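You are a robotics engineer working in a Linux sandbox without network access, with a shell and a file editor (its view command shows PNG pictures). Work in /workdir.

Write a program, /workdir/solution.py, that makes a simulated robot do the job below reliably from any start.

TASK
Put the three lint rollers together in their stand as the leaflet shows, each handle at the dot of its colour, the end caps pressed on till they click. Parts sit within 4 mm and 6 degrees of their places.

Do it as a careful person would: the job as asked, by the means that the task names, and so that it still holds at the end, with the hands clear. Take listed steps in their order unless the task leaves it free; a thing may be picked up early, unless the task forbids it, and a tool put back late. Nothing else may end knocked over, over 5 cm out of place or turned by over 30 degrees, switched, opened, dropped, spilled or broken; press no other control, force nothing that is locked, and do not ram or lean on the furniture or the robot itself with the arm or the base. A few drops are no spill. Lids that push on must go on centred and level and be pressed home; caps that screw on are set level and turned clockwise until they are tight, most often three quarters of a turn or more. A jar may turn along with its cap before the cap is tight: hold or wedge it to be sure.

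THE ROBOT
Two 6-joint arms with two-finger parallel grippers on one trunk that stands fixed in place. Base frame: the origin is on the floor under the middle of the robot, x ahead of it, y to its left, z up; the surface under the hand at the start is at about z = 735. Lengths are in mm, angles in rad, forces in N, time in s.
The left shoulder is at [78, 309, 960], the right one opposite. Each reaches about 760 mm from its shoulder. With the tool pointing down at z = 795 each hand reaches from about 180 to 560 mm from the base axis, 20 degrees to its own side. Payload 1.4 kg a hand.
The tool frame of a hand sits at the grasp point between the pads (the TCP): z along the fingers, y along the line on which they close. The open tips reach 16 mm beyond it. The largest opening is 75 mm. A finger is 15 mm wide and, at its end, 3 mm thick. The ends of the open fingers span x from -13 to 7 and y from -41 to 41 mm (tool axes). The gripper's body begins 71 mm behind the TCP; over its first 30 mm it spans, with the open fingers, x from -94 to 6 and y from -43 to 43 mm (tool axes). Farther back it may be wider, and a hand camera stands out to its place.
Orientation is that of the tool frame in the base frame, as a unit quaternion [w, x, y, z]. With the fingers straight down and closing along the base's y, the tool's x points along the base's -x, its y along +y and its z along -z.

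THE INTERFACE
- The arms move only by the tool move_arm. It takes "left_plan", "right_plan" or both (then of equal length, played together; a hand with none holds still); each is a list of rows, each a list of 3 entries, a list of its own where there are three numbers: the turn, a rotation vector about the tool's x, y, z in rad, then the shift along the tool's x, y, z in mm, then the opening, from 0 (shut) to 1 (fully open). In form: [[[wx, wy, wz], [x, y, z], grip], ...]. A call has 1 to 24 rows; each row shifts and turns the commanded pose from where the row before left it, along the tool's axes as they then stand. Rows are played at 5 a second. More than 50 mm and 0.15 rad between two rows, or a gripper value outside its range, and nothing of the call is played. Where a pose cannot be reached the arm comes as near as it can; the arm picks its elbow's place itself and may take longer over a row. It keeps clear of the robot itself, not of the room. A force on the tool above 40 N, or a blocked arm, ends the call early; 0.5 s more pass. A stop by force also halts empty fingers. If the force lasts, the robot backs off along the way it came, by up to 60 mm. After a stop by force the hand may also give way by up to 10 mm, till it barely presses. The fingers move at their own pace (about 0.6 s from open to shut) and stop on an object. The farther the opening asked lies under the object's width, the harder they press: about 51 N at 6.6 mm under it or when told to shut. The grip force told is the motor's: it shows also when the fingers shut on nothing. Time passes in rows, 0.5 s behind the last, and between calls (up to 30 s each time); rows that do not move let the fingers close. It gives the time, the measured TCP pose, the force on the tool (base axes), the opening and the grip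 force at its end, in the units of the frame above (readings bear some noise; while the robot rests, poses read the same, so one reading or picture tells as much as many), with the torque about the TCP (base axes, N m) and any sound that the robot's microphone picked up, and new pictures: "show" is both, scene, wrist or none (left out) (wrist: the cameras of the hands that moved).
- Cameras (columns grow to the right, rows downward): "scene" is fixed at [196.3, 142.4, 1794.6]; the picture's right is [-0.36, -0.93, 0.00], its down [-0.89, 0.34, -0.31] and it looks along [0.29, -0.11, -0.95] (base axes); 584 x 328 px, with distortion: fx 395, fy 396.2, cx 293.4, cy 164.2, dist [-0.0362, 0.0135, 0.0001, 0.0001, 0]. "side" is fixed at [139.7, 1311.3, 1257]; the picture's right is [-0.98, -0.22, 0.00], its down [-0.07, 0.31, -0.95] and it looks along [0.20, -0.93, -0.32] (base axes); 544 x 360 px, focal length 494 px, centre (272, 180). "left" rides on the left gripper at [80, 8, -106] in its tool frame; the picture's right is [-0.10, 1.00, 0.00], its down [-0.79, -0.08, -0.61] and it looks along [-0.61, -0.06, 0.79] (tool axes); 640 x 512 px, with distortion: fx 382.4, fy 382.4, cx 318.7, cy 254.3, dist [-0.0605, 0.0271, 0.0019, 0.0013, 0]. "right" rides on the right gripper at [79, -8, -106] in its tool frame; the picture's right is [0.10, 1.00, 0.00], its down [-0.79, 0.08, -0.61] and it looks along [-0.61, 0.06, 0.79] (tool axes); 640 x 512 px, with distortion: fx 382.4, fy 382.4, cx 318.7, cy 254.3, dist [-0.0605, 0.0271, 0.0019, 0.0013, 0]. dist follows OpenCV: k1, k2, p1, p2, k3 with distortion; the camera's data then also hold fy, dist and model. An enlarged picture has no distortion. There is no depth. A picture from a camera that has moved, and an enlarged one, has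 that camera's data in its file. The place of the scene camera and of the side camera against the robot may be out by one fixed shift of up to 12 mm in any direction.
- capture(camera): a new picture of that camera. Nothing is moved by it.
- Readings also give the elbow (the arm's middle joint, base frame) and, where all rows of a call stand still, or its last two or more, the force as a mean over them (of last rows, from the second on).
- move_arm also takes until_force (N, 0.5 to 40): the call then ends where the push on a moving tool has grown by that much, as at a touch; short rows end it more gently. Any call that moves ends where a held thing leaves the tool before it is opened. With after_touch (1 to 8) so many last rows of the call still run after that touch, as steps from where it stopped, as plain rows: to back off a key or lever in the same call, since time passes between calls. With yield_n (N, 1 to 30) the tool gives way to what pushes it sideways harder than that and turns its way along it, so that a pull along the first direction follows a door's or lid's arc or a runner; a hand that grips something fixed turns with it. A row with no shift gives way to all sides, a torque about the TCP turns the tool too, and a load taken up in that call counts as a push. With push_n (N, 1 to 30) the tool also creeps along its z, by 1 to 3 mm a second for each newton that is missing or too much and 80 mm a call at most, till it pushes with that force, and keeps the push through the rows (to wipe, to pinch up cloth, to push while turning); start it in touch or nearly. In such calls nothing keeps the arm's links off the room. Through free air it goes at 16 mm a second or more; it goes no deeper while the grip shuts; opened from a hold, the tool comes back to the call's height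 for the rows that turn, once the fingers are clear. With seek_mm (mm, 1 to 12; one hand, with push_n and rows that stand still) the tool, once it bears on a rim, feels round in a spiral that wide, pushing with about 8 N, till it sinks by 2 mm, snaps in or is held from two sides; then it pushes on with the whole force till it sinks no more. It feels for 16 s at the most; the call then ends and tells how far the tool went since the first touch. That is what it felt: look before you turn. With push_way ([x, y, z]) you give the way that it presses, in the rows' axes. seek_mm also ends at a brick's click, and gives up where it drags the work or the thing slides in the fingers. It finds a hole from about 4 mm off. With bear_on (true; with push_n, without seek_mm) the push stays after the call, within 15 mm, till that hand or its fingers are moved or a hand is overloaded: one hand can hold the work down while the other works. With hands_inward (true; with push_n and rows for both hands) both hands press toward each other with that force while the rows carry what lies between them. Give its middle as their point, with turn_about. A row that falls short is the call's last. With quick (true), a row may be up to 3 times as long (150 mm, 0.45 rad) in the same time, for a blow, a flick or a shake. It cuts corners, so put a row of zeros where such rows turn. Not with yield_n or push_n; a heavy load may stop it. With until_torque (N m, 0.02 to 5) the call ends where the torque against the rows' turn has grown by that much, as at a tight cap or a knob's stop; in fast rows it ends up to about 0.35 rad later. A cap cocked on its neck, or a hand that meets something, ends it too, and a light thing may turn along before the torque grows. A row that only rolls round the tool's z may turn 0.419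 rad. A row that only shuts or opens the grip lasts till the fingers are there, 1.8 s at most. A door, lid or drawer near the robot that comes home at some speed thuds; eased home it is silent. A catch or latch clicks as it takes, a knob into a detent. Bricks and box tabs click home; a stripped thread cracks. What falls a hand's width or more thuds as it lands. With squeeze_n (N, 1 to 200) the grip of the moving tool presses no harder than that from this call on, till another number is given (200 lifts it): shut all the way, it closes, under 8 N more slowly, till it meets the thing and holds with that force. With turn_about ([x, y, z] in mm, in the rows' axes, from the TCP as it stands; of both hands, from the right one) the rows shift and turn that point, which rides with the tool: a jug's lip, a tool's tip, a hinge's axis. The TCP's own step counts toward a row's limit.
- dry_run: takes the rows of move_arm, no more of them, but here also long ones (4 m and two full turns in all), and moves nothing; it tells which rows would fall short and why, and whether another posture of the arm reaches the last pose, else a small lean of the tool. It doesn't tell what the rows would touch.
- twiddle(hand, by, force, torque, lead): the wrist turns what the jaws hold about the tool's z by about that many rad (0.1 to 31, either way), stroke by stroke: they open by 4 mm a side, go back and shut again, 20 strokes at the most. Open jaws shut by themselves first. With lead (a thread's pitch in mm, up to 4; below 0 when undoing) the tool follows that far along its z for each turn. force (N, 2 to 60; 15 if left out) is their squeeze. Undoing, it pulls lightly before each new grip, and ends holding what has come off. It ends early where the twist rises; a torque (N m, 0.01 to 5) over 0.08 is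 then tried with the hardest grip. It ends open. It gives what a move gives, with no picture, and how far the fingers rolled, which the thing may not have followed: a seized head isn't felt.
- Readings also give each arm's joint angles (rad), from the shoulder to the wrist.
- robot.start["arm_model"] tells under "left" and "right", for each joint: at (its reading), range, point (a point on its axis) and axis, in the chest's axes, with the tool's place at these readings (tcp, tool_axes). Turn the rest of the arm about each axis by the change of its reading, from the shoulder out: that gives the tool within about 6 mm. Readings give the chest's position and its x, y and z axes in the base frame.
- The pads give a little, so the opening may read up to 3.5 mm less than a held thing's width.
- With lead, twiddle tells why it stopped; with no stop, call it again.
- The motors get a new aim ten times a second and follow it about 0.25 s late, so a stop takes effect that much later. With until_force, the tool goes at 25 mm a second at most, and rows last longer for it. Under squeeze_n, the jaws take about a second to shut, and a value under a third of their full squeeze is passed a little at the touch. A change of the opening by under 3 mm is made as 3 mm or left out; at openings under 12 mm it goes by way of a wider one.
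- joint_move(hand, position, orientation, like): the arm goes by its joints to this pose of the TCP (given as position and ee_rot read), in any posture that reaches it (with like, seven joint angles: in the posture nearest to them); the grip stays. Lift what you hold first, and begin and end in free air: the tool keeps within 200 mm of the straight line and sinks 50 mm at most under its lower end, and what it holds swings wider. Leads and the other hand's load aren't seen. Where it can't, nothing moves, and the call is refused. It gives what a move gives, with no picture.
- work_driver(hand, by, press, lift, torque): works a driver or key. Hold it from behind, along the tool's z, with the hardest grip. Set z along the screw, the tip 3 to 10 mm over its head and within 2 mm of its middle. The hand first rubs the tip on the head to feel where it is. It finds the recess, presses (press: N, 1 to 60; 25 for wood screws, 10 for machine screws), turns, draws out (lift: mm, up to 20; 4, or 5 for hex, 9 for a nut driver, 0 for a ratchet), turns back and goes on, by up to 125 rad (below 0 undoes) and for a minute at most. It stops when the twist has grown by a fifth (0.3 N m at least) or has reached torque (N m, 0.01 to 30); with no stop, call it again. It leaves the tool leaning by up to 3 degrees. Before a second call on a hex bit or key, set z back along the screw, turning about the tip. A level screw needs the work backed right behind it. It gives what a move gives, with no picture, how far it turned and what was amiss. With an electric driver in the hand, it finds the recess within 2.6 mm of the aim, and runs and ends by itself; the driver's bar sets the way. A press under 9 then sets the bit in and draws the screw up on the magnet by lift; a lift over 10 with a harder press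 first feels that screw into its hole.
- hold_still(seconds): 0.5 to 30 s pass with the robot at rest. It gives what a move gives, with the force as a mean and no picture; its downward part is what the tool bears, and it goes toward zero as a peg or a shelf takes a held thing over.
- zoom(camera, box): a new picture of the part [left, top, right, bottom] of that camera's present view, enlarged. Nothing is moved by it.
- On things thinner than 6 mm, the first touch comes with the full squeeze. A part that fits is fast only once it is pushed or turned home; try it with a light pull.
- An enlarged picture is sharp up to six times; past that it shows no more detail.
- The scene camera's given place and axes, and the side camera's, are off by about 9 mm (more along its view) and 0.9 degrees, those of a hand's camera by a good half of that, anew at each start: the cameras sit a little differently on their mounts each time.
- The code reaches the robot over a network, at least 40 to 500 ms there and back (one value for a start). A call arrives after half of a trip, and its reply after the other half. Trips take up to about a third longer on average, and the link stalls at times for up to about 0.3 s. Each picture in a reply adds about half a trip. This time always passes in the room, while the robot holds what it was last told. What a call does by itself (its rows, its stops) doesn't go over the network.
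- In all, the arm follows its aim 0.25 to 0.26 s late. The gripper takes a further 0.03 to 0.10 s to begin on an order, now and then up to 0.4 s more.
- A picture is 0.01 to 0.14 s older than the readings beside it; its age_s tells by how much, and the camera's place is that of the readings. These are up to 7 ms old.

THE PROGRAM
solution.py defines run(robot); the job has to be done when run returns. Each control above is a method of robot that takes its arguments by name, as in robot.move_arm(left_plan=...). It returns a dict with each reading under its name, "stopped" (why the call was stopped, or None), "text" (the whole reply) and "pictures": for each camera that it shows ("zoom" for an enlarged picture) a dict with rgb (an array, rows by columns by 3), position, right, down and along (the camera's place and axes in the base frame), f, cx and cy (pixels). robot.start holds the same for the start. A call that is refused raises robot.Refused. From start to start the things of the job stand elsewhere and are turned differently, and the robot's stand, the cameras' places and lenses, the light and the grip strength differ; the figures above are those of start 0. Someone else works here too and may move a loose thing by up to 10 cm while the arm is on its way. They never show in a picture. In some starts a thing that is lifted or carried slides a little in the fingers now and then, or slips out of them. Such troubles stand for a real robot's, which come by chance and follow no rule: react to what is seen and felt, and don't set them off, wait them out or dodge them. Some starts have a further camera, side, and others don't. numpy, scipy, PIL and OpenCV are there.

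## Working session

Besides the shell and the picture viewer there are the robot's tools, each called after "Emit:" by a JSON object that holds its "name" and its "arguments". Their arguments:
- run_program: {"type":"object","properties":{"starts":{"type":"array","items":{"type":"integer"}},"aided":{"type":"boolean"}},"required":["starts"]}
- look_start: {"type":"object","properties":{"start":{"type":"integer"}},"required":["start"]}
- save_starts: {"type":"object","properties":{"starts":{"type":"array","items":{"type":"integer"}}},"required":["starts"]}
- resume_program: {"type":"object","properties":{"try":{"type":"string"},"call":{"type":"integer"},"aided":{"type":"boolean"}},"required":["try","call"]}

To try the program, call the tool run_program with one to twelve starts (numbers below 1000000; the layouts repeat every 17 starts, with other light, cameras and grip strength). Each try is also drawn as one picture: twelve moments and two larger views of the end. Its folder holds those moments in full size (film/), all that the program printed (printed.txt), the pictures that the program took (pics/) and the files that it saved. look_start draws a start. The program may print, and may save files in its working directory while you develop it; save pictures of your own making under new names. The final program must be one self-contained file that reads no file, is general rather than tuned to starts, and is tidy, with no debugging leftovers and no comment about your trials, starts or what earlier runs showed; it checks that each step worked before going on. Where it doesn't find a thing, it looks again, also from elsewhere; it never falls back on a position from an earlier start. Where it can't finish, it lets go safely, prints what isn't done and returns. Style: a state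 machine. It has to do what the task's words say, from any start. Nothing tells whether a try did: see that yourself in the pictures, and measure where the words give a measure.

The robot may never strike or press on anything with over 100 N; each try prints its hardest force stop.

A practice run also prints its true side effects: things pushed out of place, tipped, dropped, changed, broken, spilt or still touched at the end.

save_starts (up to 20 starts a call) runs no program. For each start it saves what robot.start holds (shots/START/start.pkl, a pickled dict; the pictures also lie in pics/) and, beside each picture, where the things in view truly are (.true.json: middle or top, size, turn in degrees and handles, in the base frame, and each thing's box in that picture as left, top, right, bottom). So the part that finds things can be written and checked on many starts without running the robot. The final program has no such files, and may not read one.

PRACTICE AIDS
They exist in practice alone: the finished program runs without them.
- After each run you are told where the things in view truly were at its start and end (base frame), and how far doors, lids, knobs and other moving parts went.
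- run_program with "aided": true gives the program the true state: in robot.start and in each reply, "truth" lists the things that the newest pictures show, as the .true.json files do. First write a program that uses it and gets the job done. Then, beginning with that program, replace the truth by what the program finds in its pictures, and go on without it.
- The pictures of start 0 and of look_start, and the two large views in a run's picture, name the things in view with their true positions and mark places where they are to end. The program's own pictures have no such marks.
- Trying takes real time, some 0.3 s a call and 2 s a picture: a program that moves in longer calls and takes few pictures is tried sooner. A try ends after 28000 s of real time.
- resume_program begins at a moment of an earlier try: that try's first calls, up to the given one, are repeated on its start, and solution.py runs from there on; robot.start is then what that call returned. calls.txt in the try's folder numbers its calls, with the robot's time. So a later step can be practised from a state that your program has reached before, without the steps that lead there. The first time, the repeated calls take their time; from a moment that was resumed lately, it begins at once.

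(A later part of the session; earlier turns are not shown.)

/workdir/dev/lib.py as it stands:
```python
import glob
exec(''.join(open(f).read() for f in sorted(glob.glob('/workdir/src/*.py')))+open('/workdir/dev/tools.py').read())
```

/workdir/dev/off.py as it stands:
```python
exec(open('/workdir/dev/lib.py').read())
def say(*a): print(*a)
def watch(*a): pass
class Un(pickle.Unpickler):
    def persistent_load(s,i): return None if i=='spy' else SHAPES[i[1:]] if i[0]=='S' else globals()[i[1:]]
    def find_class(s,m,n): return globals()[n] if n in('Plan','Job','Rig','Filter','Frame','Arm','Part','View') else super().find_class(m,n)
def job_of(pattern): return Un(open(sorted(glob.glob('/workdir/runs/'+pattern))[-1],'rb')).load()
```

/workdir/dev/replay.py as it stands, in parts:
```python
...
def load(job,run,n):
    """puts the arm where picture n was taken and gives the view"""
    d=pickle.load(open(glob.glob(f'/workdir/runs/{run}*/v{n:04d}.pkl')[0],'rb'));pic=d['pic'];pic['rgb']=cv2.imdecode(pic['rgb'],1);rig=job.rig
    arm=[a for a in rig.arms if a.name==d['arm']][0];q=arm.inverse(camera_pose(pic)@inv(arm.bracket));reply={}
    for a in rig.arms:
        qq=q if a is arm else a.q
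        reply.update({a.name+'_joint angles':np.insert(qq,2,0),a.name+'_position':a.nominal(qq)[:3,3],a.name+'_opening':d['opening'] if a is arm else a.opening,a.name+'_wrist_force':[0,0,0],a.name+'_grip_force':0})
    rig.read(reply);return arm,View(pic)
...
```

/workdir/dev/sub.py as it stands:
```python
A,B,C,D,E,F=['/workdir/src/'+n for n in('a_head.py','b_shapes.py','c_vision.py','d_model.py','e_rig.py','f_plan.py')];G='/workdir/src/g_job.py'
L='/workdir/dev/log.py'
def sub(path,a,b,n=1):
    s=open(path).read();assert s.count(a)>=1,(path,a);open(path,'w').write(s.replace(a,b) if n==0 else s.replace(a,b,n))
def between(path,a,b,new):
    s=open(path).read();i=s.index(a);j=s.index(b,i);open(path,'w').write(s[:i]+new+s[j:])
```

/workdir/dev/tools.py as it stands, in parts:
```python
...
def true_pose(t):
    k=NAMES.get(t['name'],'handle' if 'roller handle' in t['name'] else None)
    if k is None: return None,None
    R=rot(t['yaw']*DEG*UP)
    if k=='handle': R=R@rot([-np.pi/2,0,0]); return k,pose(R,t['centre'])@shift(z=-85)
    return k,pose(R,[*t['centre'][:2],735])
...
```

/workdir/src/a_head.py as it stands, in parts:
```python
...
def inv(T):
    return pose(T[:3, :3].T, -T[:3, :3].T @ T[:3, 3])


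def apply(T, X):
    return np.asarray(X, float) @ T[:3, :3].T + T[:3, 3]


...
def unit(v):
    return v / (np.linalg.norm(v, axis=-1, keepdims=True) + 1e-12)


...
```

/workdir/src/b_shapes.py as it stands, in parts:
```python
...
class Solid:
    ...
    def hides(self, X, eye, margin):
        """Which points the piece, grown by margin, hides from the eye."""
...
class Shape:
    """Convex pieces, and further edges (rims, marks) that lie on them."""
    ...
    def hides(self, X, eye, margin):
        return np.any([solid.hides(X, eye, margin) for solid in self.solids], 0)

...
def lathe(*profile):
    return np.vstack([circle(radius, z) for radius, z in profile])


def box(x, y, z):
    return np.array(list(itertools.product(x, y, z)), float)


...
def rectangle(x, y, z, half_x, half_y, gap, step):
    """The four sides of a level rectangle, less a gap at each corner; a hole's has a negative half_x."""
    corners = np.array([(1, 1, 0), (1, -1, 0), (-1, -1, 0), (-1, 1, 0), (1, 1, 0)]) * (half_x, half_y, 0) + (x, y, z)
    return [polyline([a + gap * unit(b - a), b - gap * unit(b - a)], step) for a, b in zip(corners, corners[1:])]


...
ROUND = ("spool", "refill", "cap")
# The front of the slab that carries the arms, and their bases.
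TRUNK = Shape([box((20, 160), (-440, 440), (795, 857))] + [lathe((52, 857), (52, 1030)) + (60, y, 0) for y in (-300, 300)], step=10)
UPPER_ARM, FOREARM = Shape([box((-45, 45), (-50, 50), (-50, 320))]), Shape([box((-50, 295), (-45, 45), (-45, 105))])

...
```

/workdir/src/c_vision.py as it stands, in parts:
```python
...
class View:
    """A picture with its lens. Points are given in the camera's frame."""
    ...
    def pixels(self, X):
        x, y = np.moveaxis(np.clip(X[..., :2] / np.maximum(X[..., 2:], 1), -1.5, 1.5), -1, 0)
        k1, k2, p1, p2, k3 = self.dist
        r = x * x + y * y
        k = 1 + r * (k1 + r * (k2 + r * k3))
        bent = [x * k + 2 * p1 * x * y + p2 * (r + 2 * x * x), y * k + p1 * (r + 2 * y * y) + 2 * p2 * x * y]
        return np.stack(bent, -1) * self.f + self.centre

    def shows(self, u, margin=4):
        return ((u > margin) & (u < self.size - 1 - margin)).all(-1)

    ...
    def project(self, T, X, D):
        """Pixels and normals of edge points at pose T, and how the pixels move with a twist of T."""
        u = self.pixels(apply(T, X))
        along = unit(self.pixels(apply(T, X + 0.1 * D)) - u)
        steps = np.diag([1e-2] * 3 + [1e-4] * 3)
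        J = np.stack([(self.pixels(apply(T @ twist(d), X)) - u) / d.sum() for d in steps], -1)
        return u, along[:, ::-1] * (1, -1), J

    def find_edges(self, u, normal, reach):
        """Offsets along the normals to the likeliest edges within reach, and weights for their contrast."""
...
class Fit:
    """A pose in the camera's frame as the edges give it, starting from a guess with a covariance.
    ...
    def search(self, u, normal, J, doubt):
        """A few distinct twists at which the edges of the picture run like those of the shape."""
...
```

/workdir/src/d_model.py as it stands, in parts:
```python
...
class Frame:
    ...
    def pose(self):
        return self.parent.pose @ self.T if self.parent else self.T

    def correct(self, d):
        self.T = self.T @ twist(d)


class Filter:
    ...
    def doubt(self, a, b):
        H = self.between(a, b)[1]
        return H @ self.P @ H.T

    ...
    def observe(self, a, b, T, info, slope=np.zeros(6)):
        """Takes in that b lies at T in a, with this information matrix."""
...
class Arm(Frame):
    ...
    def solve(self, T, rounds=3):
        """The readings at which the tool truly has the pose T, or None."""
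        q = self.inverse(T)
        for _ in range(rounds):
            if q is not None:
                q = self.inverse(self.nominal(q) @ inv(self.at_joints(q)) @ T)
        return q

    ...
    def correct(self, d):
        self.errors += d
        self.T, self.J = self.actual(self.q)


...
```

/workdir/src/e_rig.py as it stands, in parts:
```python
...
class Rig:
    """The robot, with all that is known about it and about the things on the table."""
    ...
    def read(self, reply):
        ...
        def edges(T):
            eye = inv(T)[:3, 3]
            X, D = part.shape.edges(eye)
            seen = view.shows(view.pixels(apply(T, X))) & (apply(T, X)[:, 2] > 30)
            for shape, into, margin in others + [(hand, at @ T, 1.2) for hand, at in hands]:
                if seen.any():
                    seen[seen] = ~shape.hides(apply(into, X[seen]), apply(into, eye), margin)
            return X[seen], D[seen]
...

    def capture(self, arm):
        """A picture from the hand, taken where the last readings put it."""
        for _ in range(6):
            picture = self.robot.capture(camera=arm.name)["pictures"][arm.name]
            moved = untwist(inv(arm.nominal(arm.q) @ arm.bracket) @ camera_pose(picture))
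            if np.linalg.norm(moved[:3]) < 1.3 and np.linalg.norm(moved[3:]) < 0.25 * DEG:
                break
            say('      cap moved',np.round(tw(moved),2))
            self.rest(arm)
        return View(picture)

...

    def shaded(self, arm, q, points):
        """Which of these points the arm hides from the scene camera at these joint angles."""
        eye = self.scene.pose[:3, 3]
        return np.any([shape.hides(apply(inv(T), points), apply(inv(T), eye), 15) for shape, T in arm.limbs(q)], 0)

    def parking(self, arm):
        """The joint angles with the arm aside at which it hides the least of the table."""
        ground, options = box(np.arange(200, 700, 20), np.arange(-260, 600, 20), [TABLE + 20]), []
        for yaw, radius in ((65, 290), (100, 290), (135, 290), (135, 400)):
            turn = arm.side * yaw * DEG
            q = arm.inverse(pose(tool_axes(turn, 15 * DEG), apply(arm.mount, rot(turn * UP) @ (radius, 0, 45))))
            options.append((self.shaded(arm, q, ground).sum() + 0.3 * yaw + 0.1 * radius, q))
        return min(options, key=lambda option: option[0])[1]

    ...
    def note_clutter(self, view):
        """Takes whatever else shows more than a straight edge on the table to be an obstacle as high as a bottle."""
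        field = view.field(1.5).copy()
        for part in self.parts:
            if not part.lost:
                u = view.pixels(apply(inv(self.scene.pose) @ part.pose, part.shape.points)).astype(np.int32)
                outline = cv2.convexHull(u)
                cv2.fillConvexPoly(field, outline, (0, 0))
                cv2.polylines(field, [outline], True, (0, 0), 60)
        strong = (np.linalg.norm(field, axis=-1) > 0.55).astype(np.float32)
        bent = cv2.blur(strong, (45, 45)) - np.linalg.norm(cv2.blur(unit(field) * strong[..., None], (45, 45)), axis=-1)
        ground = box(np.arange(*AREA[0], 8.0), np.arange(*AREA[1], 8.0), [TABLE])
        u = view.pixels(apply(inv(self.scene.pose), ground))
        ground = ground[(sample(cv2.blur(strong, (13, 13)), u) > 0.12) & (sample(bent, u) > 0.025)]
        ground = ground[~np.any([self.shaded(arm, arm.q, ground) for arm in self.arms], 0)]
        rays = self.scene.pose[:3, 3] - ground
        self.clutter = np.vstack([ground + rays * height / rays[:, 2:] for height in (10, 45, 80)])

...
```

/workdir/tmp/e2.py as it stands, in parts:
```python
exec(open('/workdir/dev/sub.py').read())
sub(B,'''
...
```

View /workdir/tmp/m.jpg

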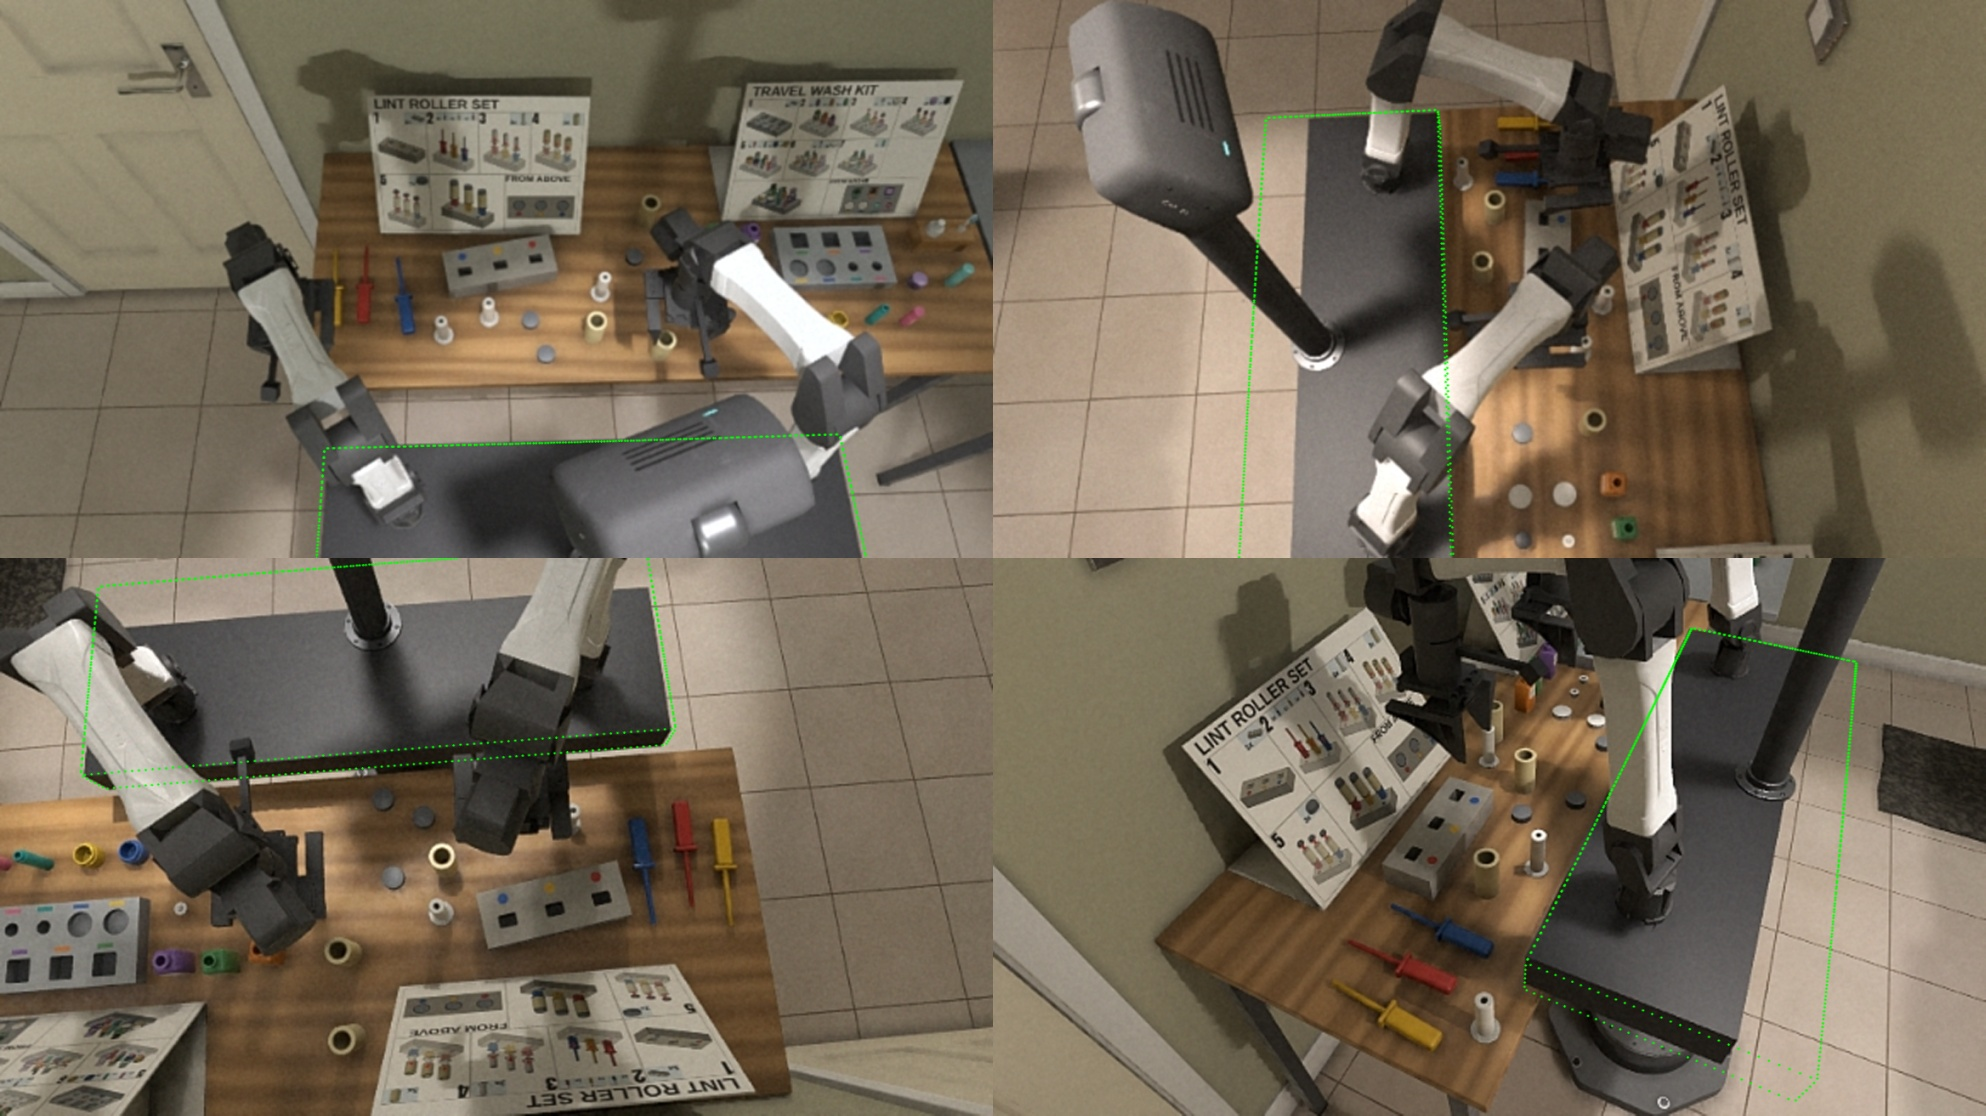

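```bash
cd /workdir; cat > tmp/t15.py <<'E'
exec(open('/workdir/dev/off.py').read())
cams=pickle.load(open('/workdir/tmp/cams.pkl','rb'))
par=np.array([160,-80,438,-438,857,800.])
def pts(par,eye):
    xf,xb,yl,yr,zt,zb=par;X=[];D=[]
    def line(a,b,n=40):
        a,b=np.array(a),np.array(b);X.append(a+np.linspace(.04,.96,n)[:,None]*(b-a));D.append(np.tile(unit(b-a),(n,1)))
    for x,vis in ((xf,eye[0]>160),(xb,eye[0]<-80)): line((x,yl,zb if vis else zt),(x,yr,zb if vis else zt))
    for y,vis in ((yl,eye[1]>440),(yr,eye[1]<-440)): line((xf,y,zb if vis else zt),(xb,y,zb if vis else zt),14)
    return np.vstack(X),np.vstack(D)
for reach in (4,3,2,1.5,1.5):
    A=[];b=[];W=[]
    for run,(C,pic) in cams.items():
        v=View(pic);X,D=pts(par,C[:3,3]);u,n,_=v.project(inv(C),X,D);ok=v.shows(u,6);off,c=v.find_edges(u,n,reach)
        J=np.array([((v.pixels(apply(inv(C),pts(par+d,C[:3,3])[0]))-u)*n).sum(1) for d in np.eye(6)]).T
        A.append(J[ok]);b.append(off[ok]);W.append(c[ok])
    A,b,W=np.vstack(A),np.concatenate(b),np.concatenate(W);s=np.zeros(6)
    for _ in range(8):
        w=W/(1+((b-A@s)/(.3*reach))**2)**2;s=np.linalg.solve(A.T@(A*w[:,None])+1e-3*np.eye(6),A.T@(w*b))
    par+=s;print(par,np.median(np.abs(b-A@s)))
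E
python3 tmp/t15.py
```

```text
[ 163.12  -78.82  432.16 -432.92  858.95  797.09] 0.3747663863913042
[ 163.24  -78.74  432.11 -432.92  858.97  797.16] 0.33716227503271484
[ 163.38  -78.6   432.01 -432.94  858.98  797.45] 0.31801512167460283
[ 163.47  -78.49  431.94 -433.01  858.88  797.69] 0.3243143134476816
[ 163.48  -78.47  431.92 -433.02  858.86  797.73] 0.3178724747559085
```

```bash
cd /workdir; cat > tmp/e3.py <<'E'
exec(open('/workdir/dev/sub.py').read())
sub(B,'''# The front of the slab that carries the arms, and their bases.
TRUNK = Shape([box((20, 160), (-440, 440), (795, 857))] + [lathe((52, 857), (52, 1030)) + (60, y, 0) for y in (-300, 300)], step=10)
''','''# The slab that carries the arms; its front with their bases; the links of an arm.
SLAB = Shape([box((-78.5, 163.5), (-432.5, 432.5), (798, 859))], step=10)
TRUNK = Shape([box((20, 162), (-434, 434), (797, 858))] + [lathe((52, 857), (52, 1030)) + (60, y, 0) for y in (-300, 300)], step=10)
''')
sub(E,'''    def capture(self, arm):''','''    def see_slab(self, view):
        """Finds how the scene camera sits against the robot."""
        guess = inv(self.scene.pose)
        X, D = SLAB.edges(self.scene.pose[:3, 3])
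        seen = view.shows(view.pixels(apply(guess, X))) & ~self.shaded(X)
        fit = Fit(view, lambda T: (X[seen], D[seen]), guess, self.filter.doubt(self.scene, self.world))
        if fit.good:
            self.filter.observe(self.scene, self.world, fit.T, fit.info / 4, fit.slope / 4)
        return fit

    def capture(self, arm):''')
between(E,'    def shaded(self','    def parking(','''    def shaded(self, points, limbs=None):
        """Which of these points the limbs, or else both arms as they stand, hide from the scene camera."""
        eye, limbs = self.scene.pose[:3, 3], limbs or [limb for arm in self.arms for limb in arm.limbs(arm.q)]
        return np.any([shape.hides(apply(inv(T), points), apply(inv(T), eye), 15) for shape, T in limbs], 0)

''')
sub(E,'self.shaded(arm, q, ground).sum()','self.shaded(ground, arm.limbs(q)).sum()')
sub(E,'ground[~np.any([self.shaded(arm, arm.q, ground) for arm in self.arms], 0)]','ground[~self.shaded(ground)]')
E
python3 tmp/e3.py; cat > tmp/t16.py <<'E'
exec(open('/workdir/dev/off.py').read())
cams=pickle.load(open('/workdir/tmp/cams.pkl','rb'))
class R: Refused=KeyError
for run,(C,pic) in cams.items():
    r=R();r.start=pickle.load(open(f'/workdir/runs/{run}/first.pkl','rb'));rig=Rig(r);X=np.array([350,150,735.])
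    def err(): 
        P=rig.scene.pose;ray=P[:3,:3]@apply(inv(C),X);return P[:3,3]+ray*(735-P[2,3])/ray[2]-X
    e=err();f=rig.see_slab(View(pic));print(run,f.good,f.count,round(f.share,2),round(f.support,2),round(f.surprise),e[:2],err()[:2])
E
python3 tmp/t16.py
```

```text
040_start0 True 69 0.99 0.98 2 [19.3  21.42] [1.54 5.93]
040_start20 True 56 1.0 1.0 0 [-1.73  2.13] [0.18 2.63]
040_start21 True 101 0.91 0.81 1 [ -2.89 -20.26] [-0.58  0.06]
040_start23 True 71 0.81 0.41 1 [ 14.34 -13.25] [ 0.37 -0.62]
040_start25 True 105 0.96 0.91 2 [13.78 -5.96] [ 1.21 -0.92]
040_start26 True 116 0.96 0.89 1 [-10.28  -7.34] [1.74 0.38]
040_start27 True 84 0.95 0.88 0 [-0.81  2.58] [-0.09  2.1 ]
040_start29 True 77 0.89 0.78 1 [-0.94 23.82] [-0.87  2.52]
041_start0 True 69 0.99 0.98 2 [19.3  21.42] [1.54 5.94]
041_start20 True 56 1.0 1.0 0 [-1.73  2.13] [0.18 2.62]
041_start29 True 77 0.89 0.78 1 [-0.94 23.82] [-0.87  2.52]
041_start30 True 69 0.93 0.89 2 [-6.19 -9.72] [-6.37 -8.44]
041_start31 True 57 1.0 1.0 1 [14.74  2.11] [ 1.68 -2.47]
041_start32 True 84 0.99 0.97 1 [  4.79 -12.78] [ 1.63 -0.73]
041_start33 True 104 0.91 0.87 2 [-10.57   1.1 ] [ 1.9  -0.66]
041_start35 True 91 0.93 0.84 0 [ 8.21 -7.74] [1.59 0.68]
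041_start36 False 71 0.66 0.19 0 [-9.19 15.65] [-9.19 15.65]
041_start39 True 100 0.83 0.68 3 [  3.51 -38.42] [ 8.73 -7.24]
041_start41 True 69 1.0 1.0 1 [-7.99  1.07] [-0.64  0.87]
046_start102 True 64 0.91 0.44 23 [ 0.5  -0.76] [-112.18  -56.47]
046_start33 True 104 0.91 0.87 2 [-10.54   1.08] [ 1.93 -0.69]
046_start45 True 141 0.85 0.73 3 [-7.97 -0.51] [ 2.12 -4.92]
046_start46 True 105 0.93 0.85 0 [3.46 4.11] [ 2.67 -0.11]
046_start47 True 95 0.91 0.83 1 [13.35 11.  ] [1.03 1.01]
046_start48 True 132 0.9 0.82 0 [12.83 -0.34] [ 0.21 -0.3 ]
046_start49 True 82 1.0 1.0 0 [12.66  0.85] [ 2.2  -0.47]
046_start50 True 120 0.94 0.9 0 [2.45 9.32] [ 0.48 -0.63]
046_start51 True 105 0.9 0.58 1 [ 2.85 14.74] [0.26 4.7 ]
046_start52 True 101 0.93 0.82 0 [ 1.39 10.65] [-0.63  1.27]
046_start90 True 115 0.82 0.51 2 [-19.82 -11.49] [ 0.74 -3.12]
046_start99 True 115 0.98 0.89 6 [-1.59  5.78] [-11.64   5.08]
```

```bash
cd /workdir; cat > tmp/t16.py <<'E'
exec(open('/workdir/dev/off.py').read())
cams=pickle.load(open('/workdir/tmp/cams.pkl','rb'))
class R: Refused=KeyError
for run,(C,pic) in cams.items():
    r=R();r.start=pickle.load(open(f'/workdir/runs/{run}/first.pkl','rb'));fresh=Rig(r);X=np.array([350,150,735.])
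    rig=Un(open(sorted(glob.glob(f'/workdir/runs/{run}/job*_choose.pkl'))[0],'rb')).load().rig
    for a,b in zip(rig.arms,fresh.arms): a.q=b.q;a.correct(0)
    truth=r.start['truth'];truth=truth['things'] if isinstance(truth,dict) else truth
    def err(): return np.array([min((p.middle-t['centre'] for t in truth if true_pose(t)[0]==p.kind),key=np.linalg.norm) for p in (rig.parts[0],rig.parts[2],rig.parts[8])]).ravel().round(0)
    e=err();f=rig.see_slab(View(pic));print(run,f.good,f.count,round(f.share,2),round(f.support,2),round(f.surprise),e[:2],err())
E
python3 tmp/t16.py
```

```text
040_start0 True 71 1.0 1.0 9 [12. 14.] [ 0.  3.  0. -0.  3.  0.  0.  3.  1.]
040_start20 True 56 1.0 1.0 1 [6. 3.] [ 1.  2.  0.  0.  2. -0.  1.  1.  1.]
040_start21 True 99 0.91 0.8 5 [-11.   6.] [ 0. -0.  0. -0.  0. -0. -0.  0.  0.]
040_start23 True 65 0.79 0.45 1 [ 0. -6.] [-0. -0. -0.  0.  1.  0. -0. -0.  1.]
040_start25 True 105 0.96 0.91 6 [ 7. -8.] [ 2. -0.  0.  2.  0. -0.  2.  0.  1.]
040_start26 True 116 0.96 0.9 3 [-5. -5.] [2. 1. 0. 1. 1. 0. 2. 0. 1.]
040_start27 True 85 0.96 0.89 4 [ 3. 13.] [-0.  2.  0. -0.  2. -0.  0.  2.  1.]
040_start29 True 74 0.88 0.78 13 [15. 15.] [ 0.  2.  0. -0.  1. -0.  0.  1.  1.]
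041_start0 True 71 1.0 1.0 9 [12. 14.] [ 0.  3.  0. -0.  3.  0.  0.  3.  1.]
041_start20 True 56 1.0 1.0 1 [6. 3.] [ 1.  2.  0.  0.  2. -0.  1.  1.  1.]
041_start29 True 75 0.88 0.78 12 [14. 14.] [ 0.  2.  0. -0.  1. -0.  0.  1.  1.]
041_start30 True 60 0.8 0.59 2 [-8. -2.] [ 2. -2.  0.  1. -2. -0.  2. -2.  0.]
041_start31 True 58 1.0 1.0 1 [ 0. -8.] [-1. -3.  0.  0. -2. -0. -1. -2.  0.]
041_start32 True 83 0.99 0.97 2 [-0. -6.] [-1. -0. -0. -0.  0. -0. -1.  0.  1.]
041_start33 True 106 0.91 0.86 19 [-23.  -8.] [ 3. -3.  0.  3. -4.  0.  3. -3.  0.]
041_start35 True 91 0.93 0.86 0 [4. 2.] [ 1.  1.  0.  2.  1. -0.  1.  0.  1.]
041_start36 True 71 0.66 0.23 9 [-14.  15.] [-2.  5.  0. -2.  6. -0. -1.  5.  0.]
041_start39 True 93 0.81 0.52 5 [-12.  -8.] [ 0. -2. -0.  1. -1.  0. -1. -1.  1.]
041_start41 True 67 1.0 1.0 4 [-1.  9.] [-1.  0.  0. -0.  2. -0. -1.  0.  1.]
046_start102 True 57 0.81 0.44 3 [2. 4.] [ 1.  2.  0.  1.  1. -0.  2. -0.  0.]
046_start33 True 106 0.91 0.87 15 [-21.  -5.] [ 3. -3.  0.  3. -3.  0.  3. -2.  0.]
046_start45 True 132 0.8 0.35 13 [-14.  21.] [-1. 34.  0. -1. 33. -0. -1. 34.  1.]
046_start46 True 98 0.92 0.8 21 [24. 15.] [ 1.  1.  1.  1.  1. -0.  1. -0.  0.]
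046_start47 True 95 0.91 0.83 3 [6. 9.] [ 1.  1.  0.  1.  1. -0.  1.  0.  1.]
046_start48 True 137 0.94 0.89 3 [9. 4.] [-0. -1. -0.  1.  0. -0. -1. -0.  0.]
046_start49 True 82 1.0 1.0 1 [ 6. -2.] [-0.  0.  0.  0.  1. -0. -1.  0.  0.]
046_start50 True 119 0.94 0.9 1 [8. 0.] [ 1.  1.  0.  1.  1. -0.  1.  1.  1.]
046_start51 True 103 0.88 0.58 4 [-4. 13.] [-1.  5.  0. -1.  6. -0. -1.  5.  0.]
046_start52 True 103 0.93 0.83 2 [1. 9.] [-1.  2. -0. -0.  2. -0. -1.  1.  1.]
046_start90 True 112 0.79 0.48 10 [-18.   4.] [ 1. -1.  0.  1. -0. -0. -1.  1.  1.]
046_start99 True 107 0.91 0.62 2 [0. 8.] [-0. -0. -0.  1. -1. -0. -0.  3.  1.]
```

```bash
cd /workdir; cat > tmp/e3.py <<'E'
exec(open('/workdir/dev/sub.py').read())
sub(B,'(798, 859))], step=10)','(798, 859))], rectangle(42.5, 0, 859, 121, 432.5, 1, 20), 10)')
sub(E,'guess, self.filter.doubt(self.scene, self.world))','guess, 2 * self.filter.doubt(self.scene, self.world))')
E
python3 tmp/e3.py; python3 tmp/t16.py | awk '{$6="";print}' | cut -c1-90
```

```text
040_start0 True 105 1.0 1.0  [12. 14.] [-0. 3. 0. -1. 3. 0. 0. 2. 1.]
040_start20 True 81 1.0 1.0  [6. 3.] [ 1. 2. 0. 0. 2. -0. 1. 1. 1.]
040_start21 True 144 0.91 0.79  [-11. 6.] [ 0. -0. 0. -0. 0. -0. -0. 0. 0.]
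040_start23 True 98 0.8 0.45  [ 0. -6.] [-0. -0. -0. 0. 1. 0. -0. -0. 1.]
040_start25 True 153 0.96 0.91  [ 7. -8.] [ 2. 0. 0. 2. 0. -0. 2. 0. 1.]
040_start26 True 171 0.97 0.92  [-5. -5.] [2. 1. 0. 1. 0. 0. 2. 0. 1.]
040_start27 True 123 0.95 0.89  [ 3. 13.] [-0. 2. 0. -0. 2. -0. 0. 2. 1.]
040_start29 True 110 0.89 0.79  [15. 15.] [ 0. 2. 0. -0. 1. -0. 1. 1. 1.]
041_start0 True 105 1.0 1.0  [12. 14.] [-0. 3. 0. -1. 3. 0. 0. 2. 1.]
041_start20 True 81 1.0 1.0  [6. 3.] [ 1. 2. 0. 0. 2. -0. 1. 1. 1.]
041_start29 True 111 0.89 0.79  [14. 14.] [ 0. 2. 0. -0. 1. -0. 1. 1. 1.]
041_start30 True 94 0.85 0.72  [-8. -2.] [ 1. -2. 0. 0. -2. -0. 1. -2. 0.]
041_start31 True 87 1.0 1.0  [ 0. -8.] [-1. -3. 0. 0. -2. -0. -1. -2. 0.]
041_start32 True 120 0.99 0.98  [-0. -6.] [-1. -0. -0. -0. 0. -0. -1. 0. 1.]
041_start33 True 143 0.82 0.68  [-23. -8.] [ 3. -3. 0. 2. -3. 0. 3. -2. 0.]
041_start35 True 134 0.93 0.86  [4. 2.] [ 1. 1. 0. 2. 1. -0. 1. 0. 1.]
041_start36 True 110 0.68 0.26  [-14. 15.] [-2. 5. 0. -2. 6. -0. -1. 5. 0.]
041_start39 True 132 0.79 0.61  [-12. -8.] [ 0. -2. -0. 0. -0. 0. -1. -1. 1.]
041_start41 True 98 1.0 1.0  [-1. 9.] [-1. -0. 0. -0. 1. -0. -1. 0. 1.]
046_start102 True 89 0.84 0.52  [2. 4.] [ 1. 2. 0. 1. 1. -0. 2. -0. 0.]
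046_start33 True 144 0.83 0.7  [-21. -5.] [ 3. -3. 0. 2. -2. 0. 3. -2. 0.]
046_start45 True 184 0.76 0.58  [-14. 21.] [-1. 1. -0. -1. 1. -0. -1. 2. 0.]
046_start46 True 143 0.92 0.8  [24. 15.] [ 1. 1. 1. 1. 1. -0. 1. -0. 0.]
046_start47 True 143 0.93 0.89  [6. 9.] [ 2. 1. 0. 1. 1. -0. 1. -0. 1.]
046_start48 True 193 0.91 0.82  [9. 4.] [-1. -1. -0. 1. -0. -0. -1. -1. 0.]
046_start49 True 121 1.0 1.0  [ 6. -2.] [-0. -0. 0. 0. 0. -0. -1. 0. 0.]
046_start50 True 174 0.95 0.9  [8. 0.] [ 1. 1. 0. 1. 1. -0. 1. 1. 1.]
046_start51 True 155 0.89 0.61  [-4. 13.] [-1. 5. 0. -1. 6. -0. -1. 5. 0.]
046_start52 True 150 0.93 0.84  [1. 9.] [-1. 1. -0. -0. 2. -0. -1. 1. 1.]
046_start90 True 164 0.8 0.49  [-18. 4.] [ 1. -0. 0. 1. -0. -0. -1. 1. 1.]
046_start99 True 158 0.94 0.78  [0. 8.] [-0. -1. -0. 1. -2. -0. -1. 3. 1.]
```

```bash
cd /workdir; sed -n 98,121p runs/046_start33/dev.txt | cut -c1-220; echo; sed -n 118,143p runs/046_start99/dev.txt | cut -c1-220
```

```text
   plan handle1 [346. 404. 744.] 44.32 left pitch 22 yaw 4  cpu 0.10
#87 t121.2 FETCH handle1 l [260. 200. 994.] p20 o 23.80 g 0.10 F [ 1.2  0.2 -1.3] 
     v90 handle1 True [170 0.96 u0.76 s1] [ 0.5 -0.2 -0.6  0.2  0.1  0. ]
     v90 handle2 True [154 0.89 u0.74 s2] [-0.   0.  -0.1 -0.   0.2 -0. ]
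     v93 fingers True [71 0.99 u0.96 s4] [-0.2 -0.   0.1 -0.   0.1 -0. ]
     v93 handle1 True [76 0.85 u0.64 s7] [-0.8 -1.  -2.6  0.5 -0.  -0.1]
     v95 handle1 True [61 0.68 u0.41 s4] [63 0.69 u0.45 s3] [ 0.2 -0.5 -0.6  0.2  0.1 -0. ]
   settle True 8 [-2.1 -1.3  1.6] -> [-1.2  0.  -0.3]
     v105 handle1 True [70 0.71 u0.51 s9] [70 0.71 u0.51 s9] [-0.4 -0.9  1.4  0.2 -0.2 -0.1]
   pinch 7.70 7.80 [0.2, 0.1, 0.0, 0.4]
   pinch 7.55 7.80 [0.4, 0.1, 0.2, 0.1]
   pinch 7.40 7.80 [2.2, 0.8, 0.6, 0.7]
   pinch 7.25 7.40 [39.0, 13.2, 0.0, 3.7]
   pinch 7.40 7.40 [2.7, 2.5, 3.2, 2.7]
#130 t186.4 RAISE_HANDLE handle1 l [420. 412. 756.] p22 o 7.40 g 2.70 F [-0.5  0.3  0.1] | in hand [20.9  0.3  4.8] a112 tilt 90.3 true [22.5 -0.1  0.2]
#133 t196.2 STAND_HANDLE handle1 l [300. 402. 918.] p40 o 7.00 g 55.80 F [ 1.1 -0.1 -0.3] | in hand [16.6  0.3 23.2] a40 tilt 0.5 true [-45.5  -4.3  44.2]
     v134 handle1 False [45 0.48 u0.00 s3] [49 0.52 u0.00 s1] [-0.1  8.3 -2.6  1.4 -0.3 -0.1]
     v0 handle1 False [28 0.18 u0.03 s12] [36 0.29 u0.03 s14] [13.9 47.2  5.7 13.8 -4.2 -2.2]
#135 t196.2   watch l [300. 402. 918.] p40 o 7.00 g 55.80 F [ 1.1 -0.1 -0.3] | in hand [23.4 -0.5 19.5] a69 tilt 29.2 true [-11.3  -1.   38.8]
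#135 t196.2 RELEASE handle1 l [300. 402. 918.] p40 o 7.00 g 55.80 F [ 1.1 -0.1 -0.3] | in hand [23.4 -0.5 19.5] a69 tilt 29.2 true [-11.3  -1.   38.8]
#136 t200.3   watch l [299. 402. 885.] p39 o 7.00 g 55.60 F [ 1.7 -0.2  0.3] | in hand [23.4 -0.5 19.5] a69 tilt 30.1 true [-10.4  -0.3  39.1]
     v139 handle1 False [26 0.21 u0.01 s14] [35 0.34 u0.05 s16] [55.6 -7.1  1.6  0.  -0.5 -6.1]
!!!! TROUBLE the handle is not where it was put
#139 t203.7 RECOVER handle1 l [261. 399. 931.] p40 o 24.20 g 0.10 F [ 0.3  0.1 -1.2] 

   plan handle1 [375. 367. 744.] 47.50 left pitch 30 yaw -5  cpu 0.10
#124 t157.7 FETCH handle1 l [ 177.  576. 1012.] p19 o 0.00 g 39.70 F [0.4 1.5 2. ] 
     v127 handle1 True [160 0.90 u0.70 s1] [ 0.7  0.4  1.1 -0.1  0.1  0.1]
     v127 handle0 True [121 0.79 u0.52 s0] [122 0.79 u0.50 s0] [ 0.   0.1 -0.1  0.1  0.1 -0. ]
     v130 fingers True [62 0.86 u0.48 s2] [-0.1 -0.   0.1  0.   0.1 -0.1]
     v130 handle1 True [96 0.88 u0.73 s2] [-0.1 -0.1 -0.3  0.1  0.2 -0.1]
     v132 handle1 True [99 0.89 u0.45 s3] [-0.3  0.2  0.3  0.2  0.1  0. ]
   settle True 1 [-1.  -0.5  2. ] -> [-0.4  0.4 -0.5]
     v135 handle1 True [100 0.93 u0.42 s2] [-0.4  0.  -0.1  0.  -0.1  0. ]
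   pinch 7.70 8.10 [0.6, 0.2, 0.7, 0.1]
   pinch 7.55 8.20 [0.1, 0.1, 0.1, 0.0]
   pinch 7.40 7.30 [5.1, 5.1, 4.7, 4.6]
   pinch 7.55 7.50 [3.8, 4.7, 3.9, 4.3]
   pinch 7.70 7.60 [2.8, 3.4, 3.0, 3.3]
   pinch 7.85 7.60 [3.0, 3.5, 2.7, 3.0]
   pinch 8.00 7.60 [2.7, 3.1, 3.3, 2.7]
#170 t232.3 RAISE_HANDLE handle1 l [448. 359. 753.] p30 o 7.60 g 2.70 F [-1.1  0.   3.4] | in hand [21.1 -0.  -1.5] a120 tilt 90.1 true [-2.7 -9.4 -0. ]
#173 t243.1 STAND_HANDLE handle1 l [330. 370. 921.] p40 o 6.80 g 53.90 F [ 1.2 -0.4 -0.7] | in hand [21.  -0.  23.7] a40 tilt 0.2 true [-42.   -4.7  13. ]
     v174 handle1 True [51 0.85 u0.13 s29] [66 0.90 u0.52 s18] [-1.5 81.3 12.1 29.6  0.5  0.3]
     v0 handle1 True [147 0.88 u0.62 s61] [151 0.91 u0.80 s13] [-0.2 19.7  8.6  5.5 -0.  14.9]
#175 t243.1   watch l [330. 370. 921.] p40 o 6.80 g 53.90 F [ 1.2 -0.4 -0.7] | in hand [27.1  0.7 17. ] a76 tilt 36.3 true [-1.1 -8.1  0.8]
#175 t243.1 RELEASE handle1 l [330. 370. 921.] p40 o 6.80 g 53.90 F [ 1.2 -0.4 -0.7] | in hand [27.1  0.7 17. ] a76 tilt 36.3 true [-1.1 -8.1  0.8]
#176 t246.3   watch l [329. 370. 879.] p39 o 6.80 g 54.00 F [-0.4 -1.1  1.5] | in hand [27.1  0.7 17. ] a76 tilt 37.1 true [-0.8 -8.4  2.1]
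     v179 handle1 False [33 0.26 u0.04 s9] [32 0.22 u0.01 s8] [ -2.2 -52.5  -0.2  -0.    0.   -0.2]
!!!! TROUBLE the handle is not where it was put
#179 t249.7 RECOVER handle1 l [290. 374. 924.] p40 o 23.80 g 0.10 F [ 1.4  0.3 -1. ] 
```

```bash
cd /workdir; cat > tmp/t5.py <<'E'
import re,glob,sys,numpy as np
rows=[]
for f in sorted(sum((glob.glob(f'runs/{p}*/dev.txt') for p in sys.argv[1:]),[])):
    L=open(f).read().split('\n')
    for i,l in enumerate(L):
        if 'RAISE_HANDLE' in l:
            F=eval(L[i-1][L[i-1].index('['):]) if 'pinch' in L[i-1] else [0]
            a0=int(re.search(r' a(-?\d+) ',l)[1]);hand=re.search(r'in hand \[(.*?)\]',l)[1].split()
            res='?'
            for m in L[i+1:i+14]:
                if 'TROUBLE' in m: res=m[13:40];break
                if 'watch' in m: res='a'+re.search(r' a(-?\d+) tilt (\S+)',m)[1]+' tilt '+re.search(r' a(-?\d+) tilt (\S+)',m)[2];break
            rows.append((round(np.mean(F),2),min(F),a0,f.split('/')[1],res,re.search(r' o (\S+)',l)[1]))
rows.sort()
print(len(rows))
for lo,hi in ((0,1.7),(1.7,2),(2,2.3),(2.3,2.6),(2.6,2.9),(2.9,9)):
    r=[x for x in rows if lo<=x[0]<hi];print(lo,hi,len(r),'slips',[(x[2],x[3][4:]) for x in r if 'slip' in x[4]],'odd',[(x[0],x[2],x[3],x[4]) for x in r if 'slip' not in x[4] and not(x[4][0]=='a' and x[4][1].isdigit() and float(x[4].split()[-1])<6)])
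E
python3 tmp/t5.py 037 038 039 040 041 046
```

```text
127
0 1.7 21 slips [(111, 'start51'), (104, 'start29'), (97, 'start0')] odd [(np.float64(1.5), 98, '041_start32', 'a46 tilt 6.9'), (np.float64(1.58), 105, '040_start27', 'a47 tilt 6.9'), (np.float64(1.68), 112, '041_start0', 'a46 tilt 6.1')]
1.7 2 31 slips [(104, 'start23'), (90, 'start33'), (121, 'start102'), (120, 'start99'), (111, 'start0'), (105, 'start26')] odd [(np.float64(1.8), 112, '040_start27', 'a47 tilt 7.0'), (np.float64(1.82), 98, '037_start22', 'a handle has not come up wi'), (np.float64(1.83), 136, '037_start28', 'a handle has not come up wi')]
2 2.3 28 slips [(112, 'start45'), (105, 'start26'), (80, 'start22'), (90, 'start47'), (95, 'start23')] odd [(np.float64(2.08), 90, '046_start33', 'a47 tilt 6.9'), (np.float64(2.15), 106, '040_start20', 'a45 tilt 6.0'), (np.float64(2.22), 119, '037_start28', 'a handle has not come up wi'), (np.float64(2.22), 90, '040_start0', 'a47 tilt 7.3'), (np.float64(2.25), 90, '046_start90', 'a49 tilt 8.5')]
2.3 2.6 34 slips [(98, 'start33'), (112, 'start0')] odd [(np.float64(2.3), 105, '041_start20', 'a48 tilt 8.2'), (np.float64(2.3), 105, '046_start102', 'a46 tilt 6.5'), (np.float64(2.35), 88, '040_start26', 'a63 tilt 23.6'), (np.float64(2.4), 90, '046_start47', 'a46 tilt 6.8'), (np.float64(2.4), 111, '041_start33', 'a49 tilt 8.7'), (np.float64(2.4), 112, '041_start20', 'a72 tilt 32.9'), (np.float64(2.42), 111, '046_start99', 'a50 tilt 9.9'), (np.float64(2.45), 120, '037_start28', 'a handle has not come up wi'), (np.float64(2.47), 111, '041_start32', 'a46 tilt 7.0'), (np.float64(2.47), 112, '041_start31', 'a47 tilt 6.6'), (np.float64(2.52), 98, '037_start19', 'a handle has not come up wi'), (np.float64(2.52), 90, '041_start33', 'a60 tilt 20.5'), (np.float64(2.58), 105, '041_start41',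 'a48 tilt 8.1'), (np.float64(2.58), 112, '041_start45', 'a47 tilt 6.8')]
2.6 2.9 11 slips [] odd [(np.float64(2.65), 120, '041_start31', 'a51 tilt 10.9'), (np.float64(2.72), 112, '046_start48', 'a49 tilt 8.8'), (np.float64(2.75), 108, '040_start20', 'a51 tilt 12.2'), (np.float64(2.75), 80, '046_start99', 'a48 tilt 8.3'), (np.float64(2.78), 112, '046_start33', 'a69 tilt 29.2'), (np.float64(2.82), 112, '040_start21', 'a46 tilt 6.3'), (np.float64(2.88), 104, '046_start45', 'a58 tilt 18.1')]
2.9 9 2 slips [] odd [(np.float64(2.92), 120, '040_start25', 'a73 tilt 32.9'), (np.float64(2.95), 120, '046_start99', 'a76 tilt 36.3')]
```

```bash
cd /workdir; ls; wc -l src/*.py; ls runs | tail -20; cat dev/build.py
```

```text
dev
pics
runs
shots
solution.py
src
start0
tmp
   95 src/a_head.py
  203 src/b_shapes.py
  184 src/c_vision.py
  238 src/d_model.py
  439 src/e_rig.py
  186 src/f_plan.py
  485 src/g_job.py
 1830 total
041_start31
041_start32
041_start33
041_start35
041_start36
041_start39
041_start41
041_start45
046_start102
046_start33
046_start45
046_start46
046_start47
046_start48
046_start49
046_start50
046_start51
046_start52
046_start90
046_start99
import sys,glob,os
os.chdir('/workdir')
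s=''.join(open(f).read() for f in sorted(glob.glob('src/*.py')))
for f in sys.argv[1:]: s+='\n\n'+open(f).read()
compile(s,'solution.py','exec')
open('solution.py','w').write(s);print(len(s.splitlines()),'lines')
```

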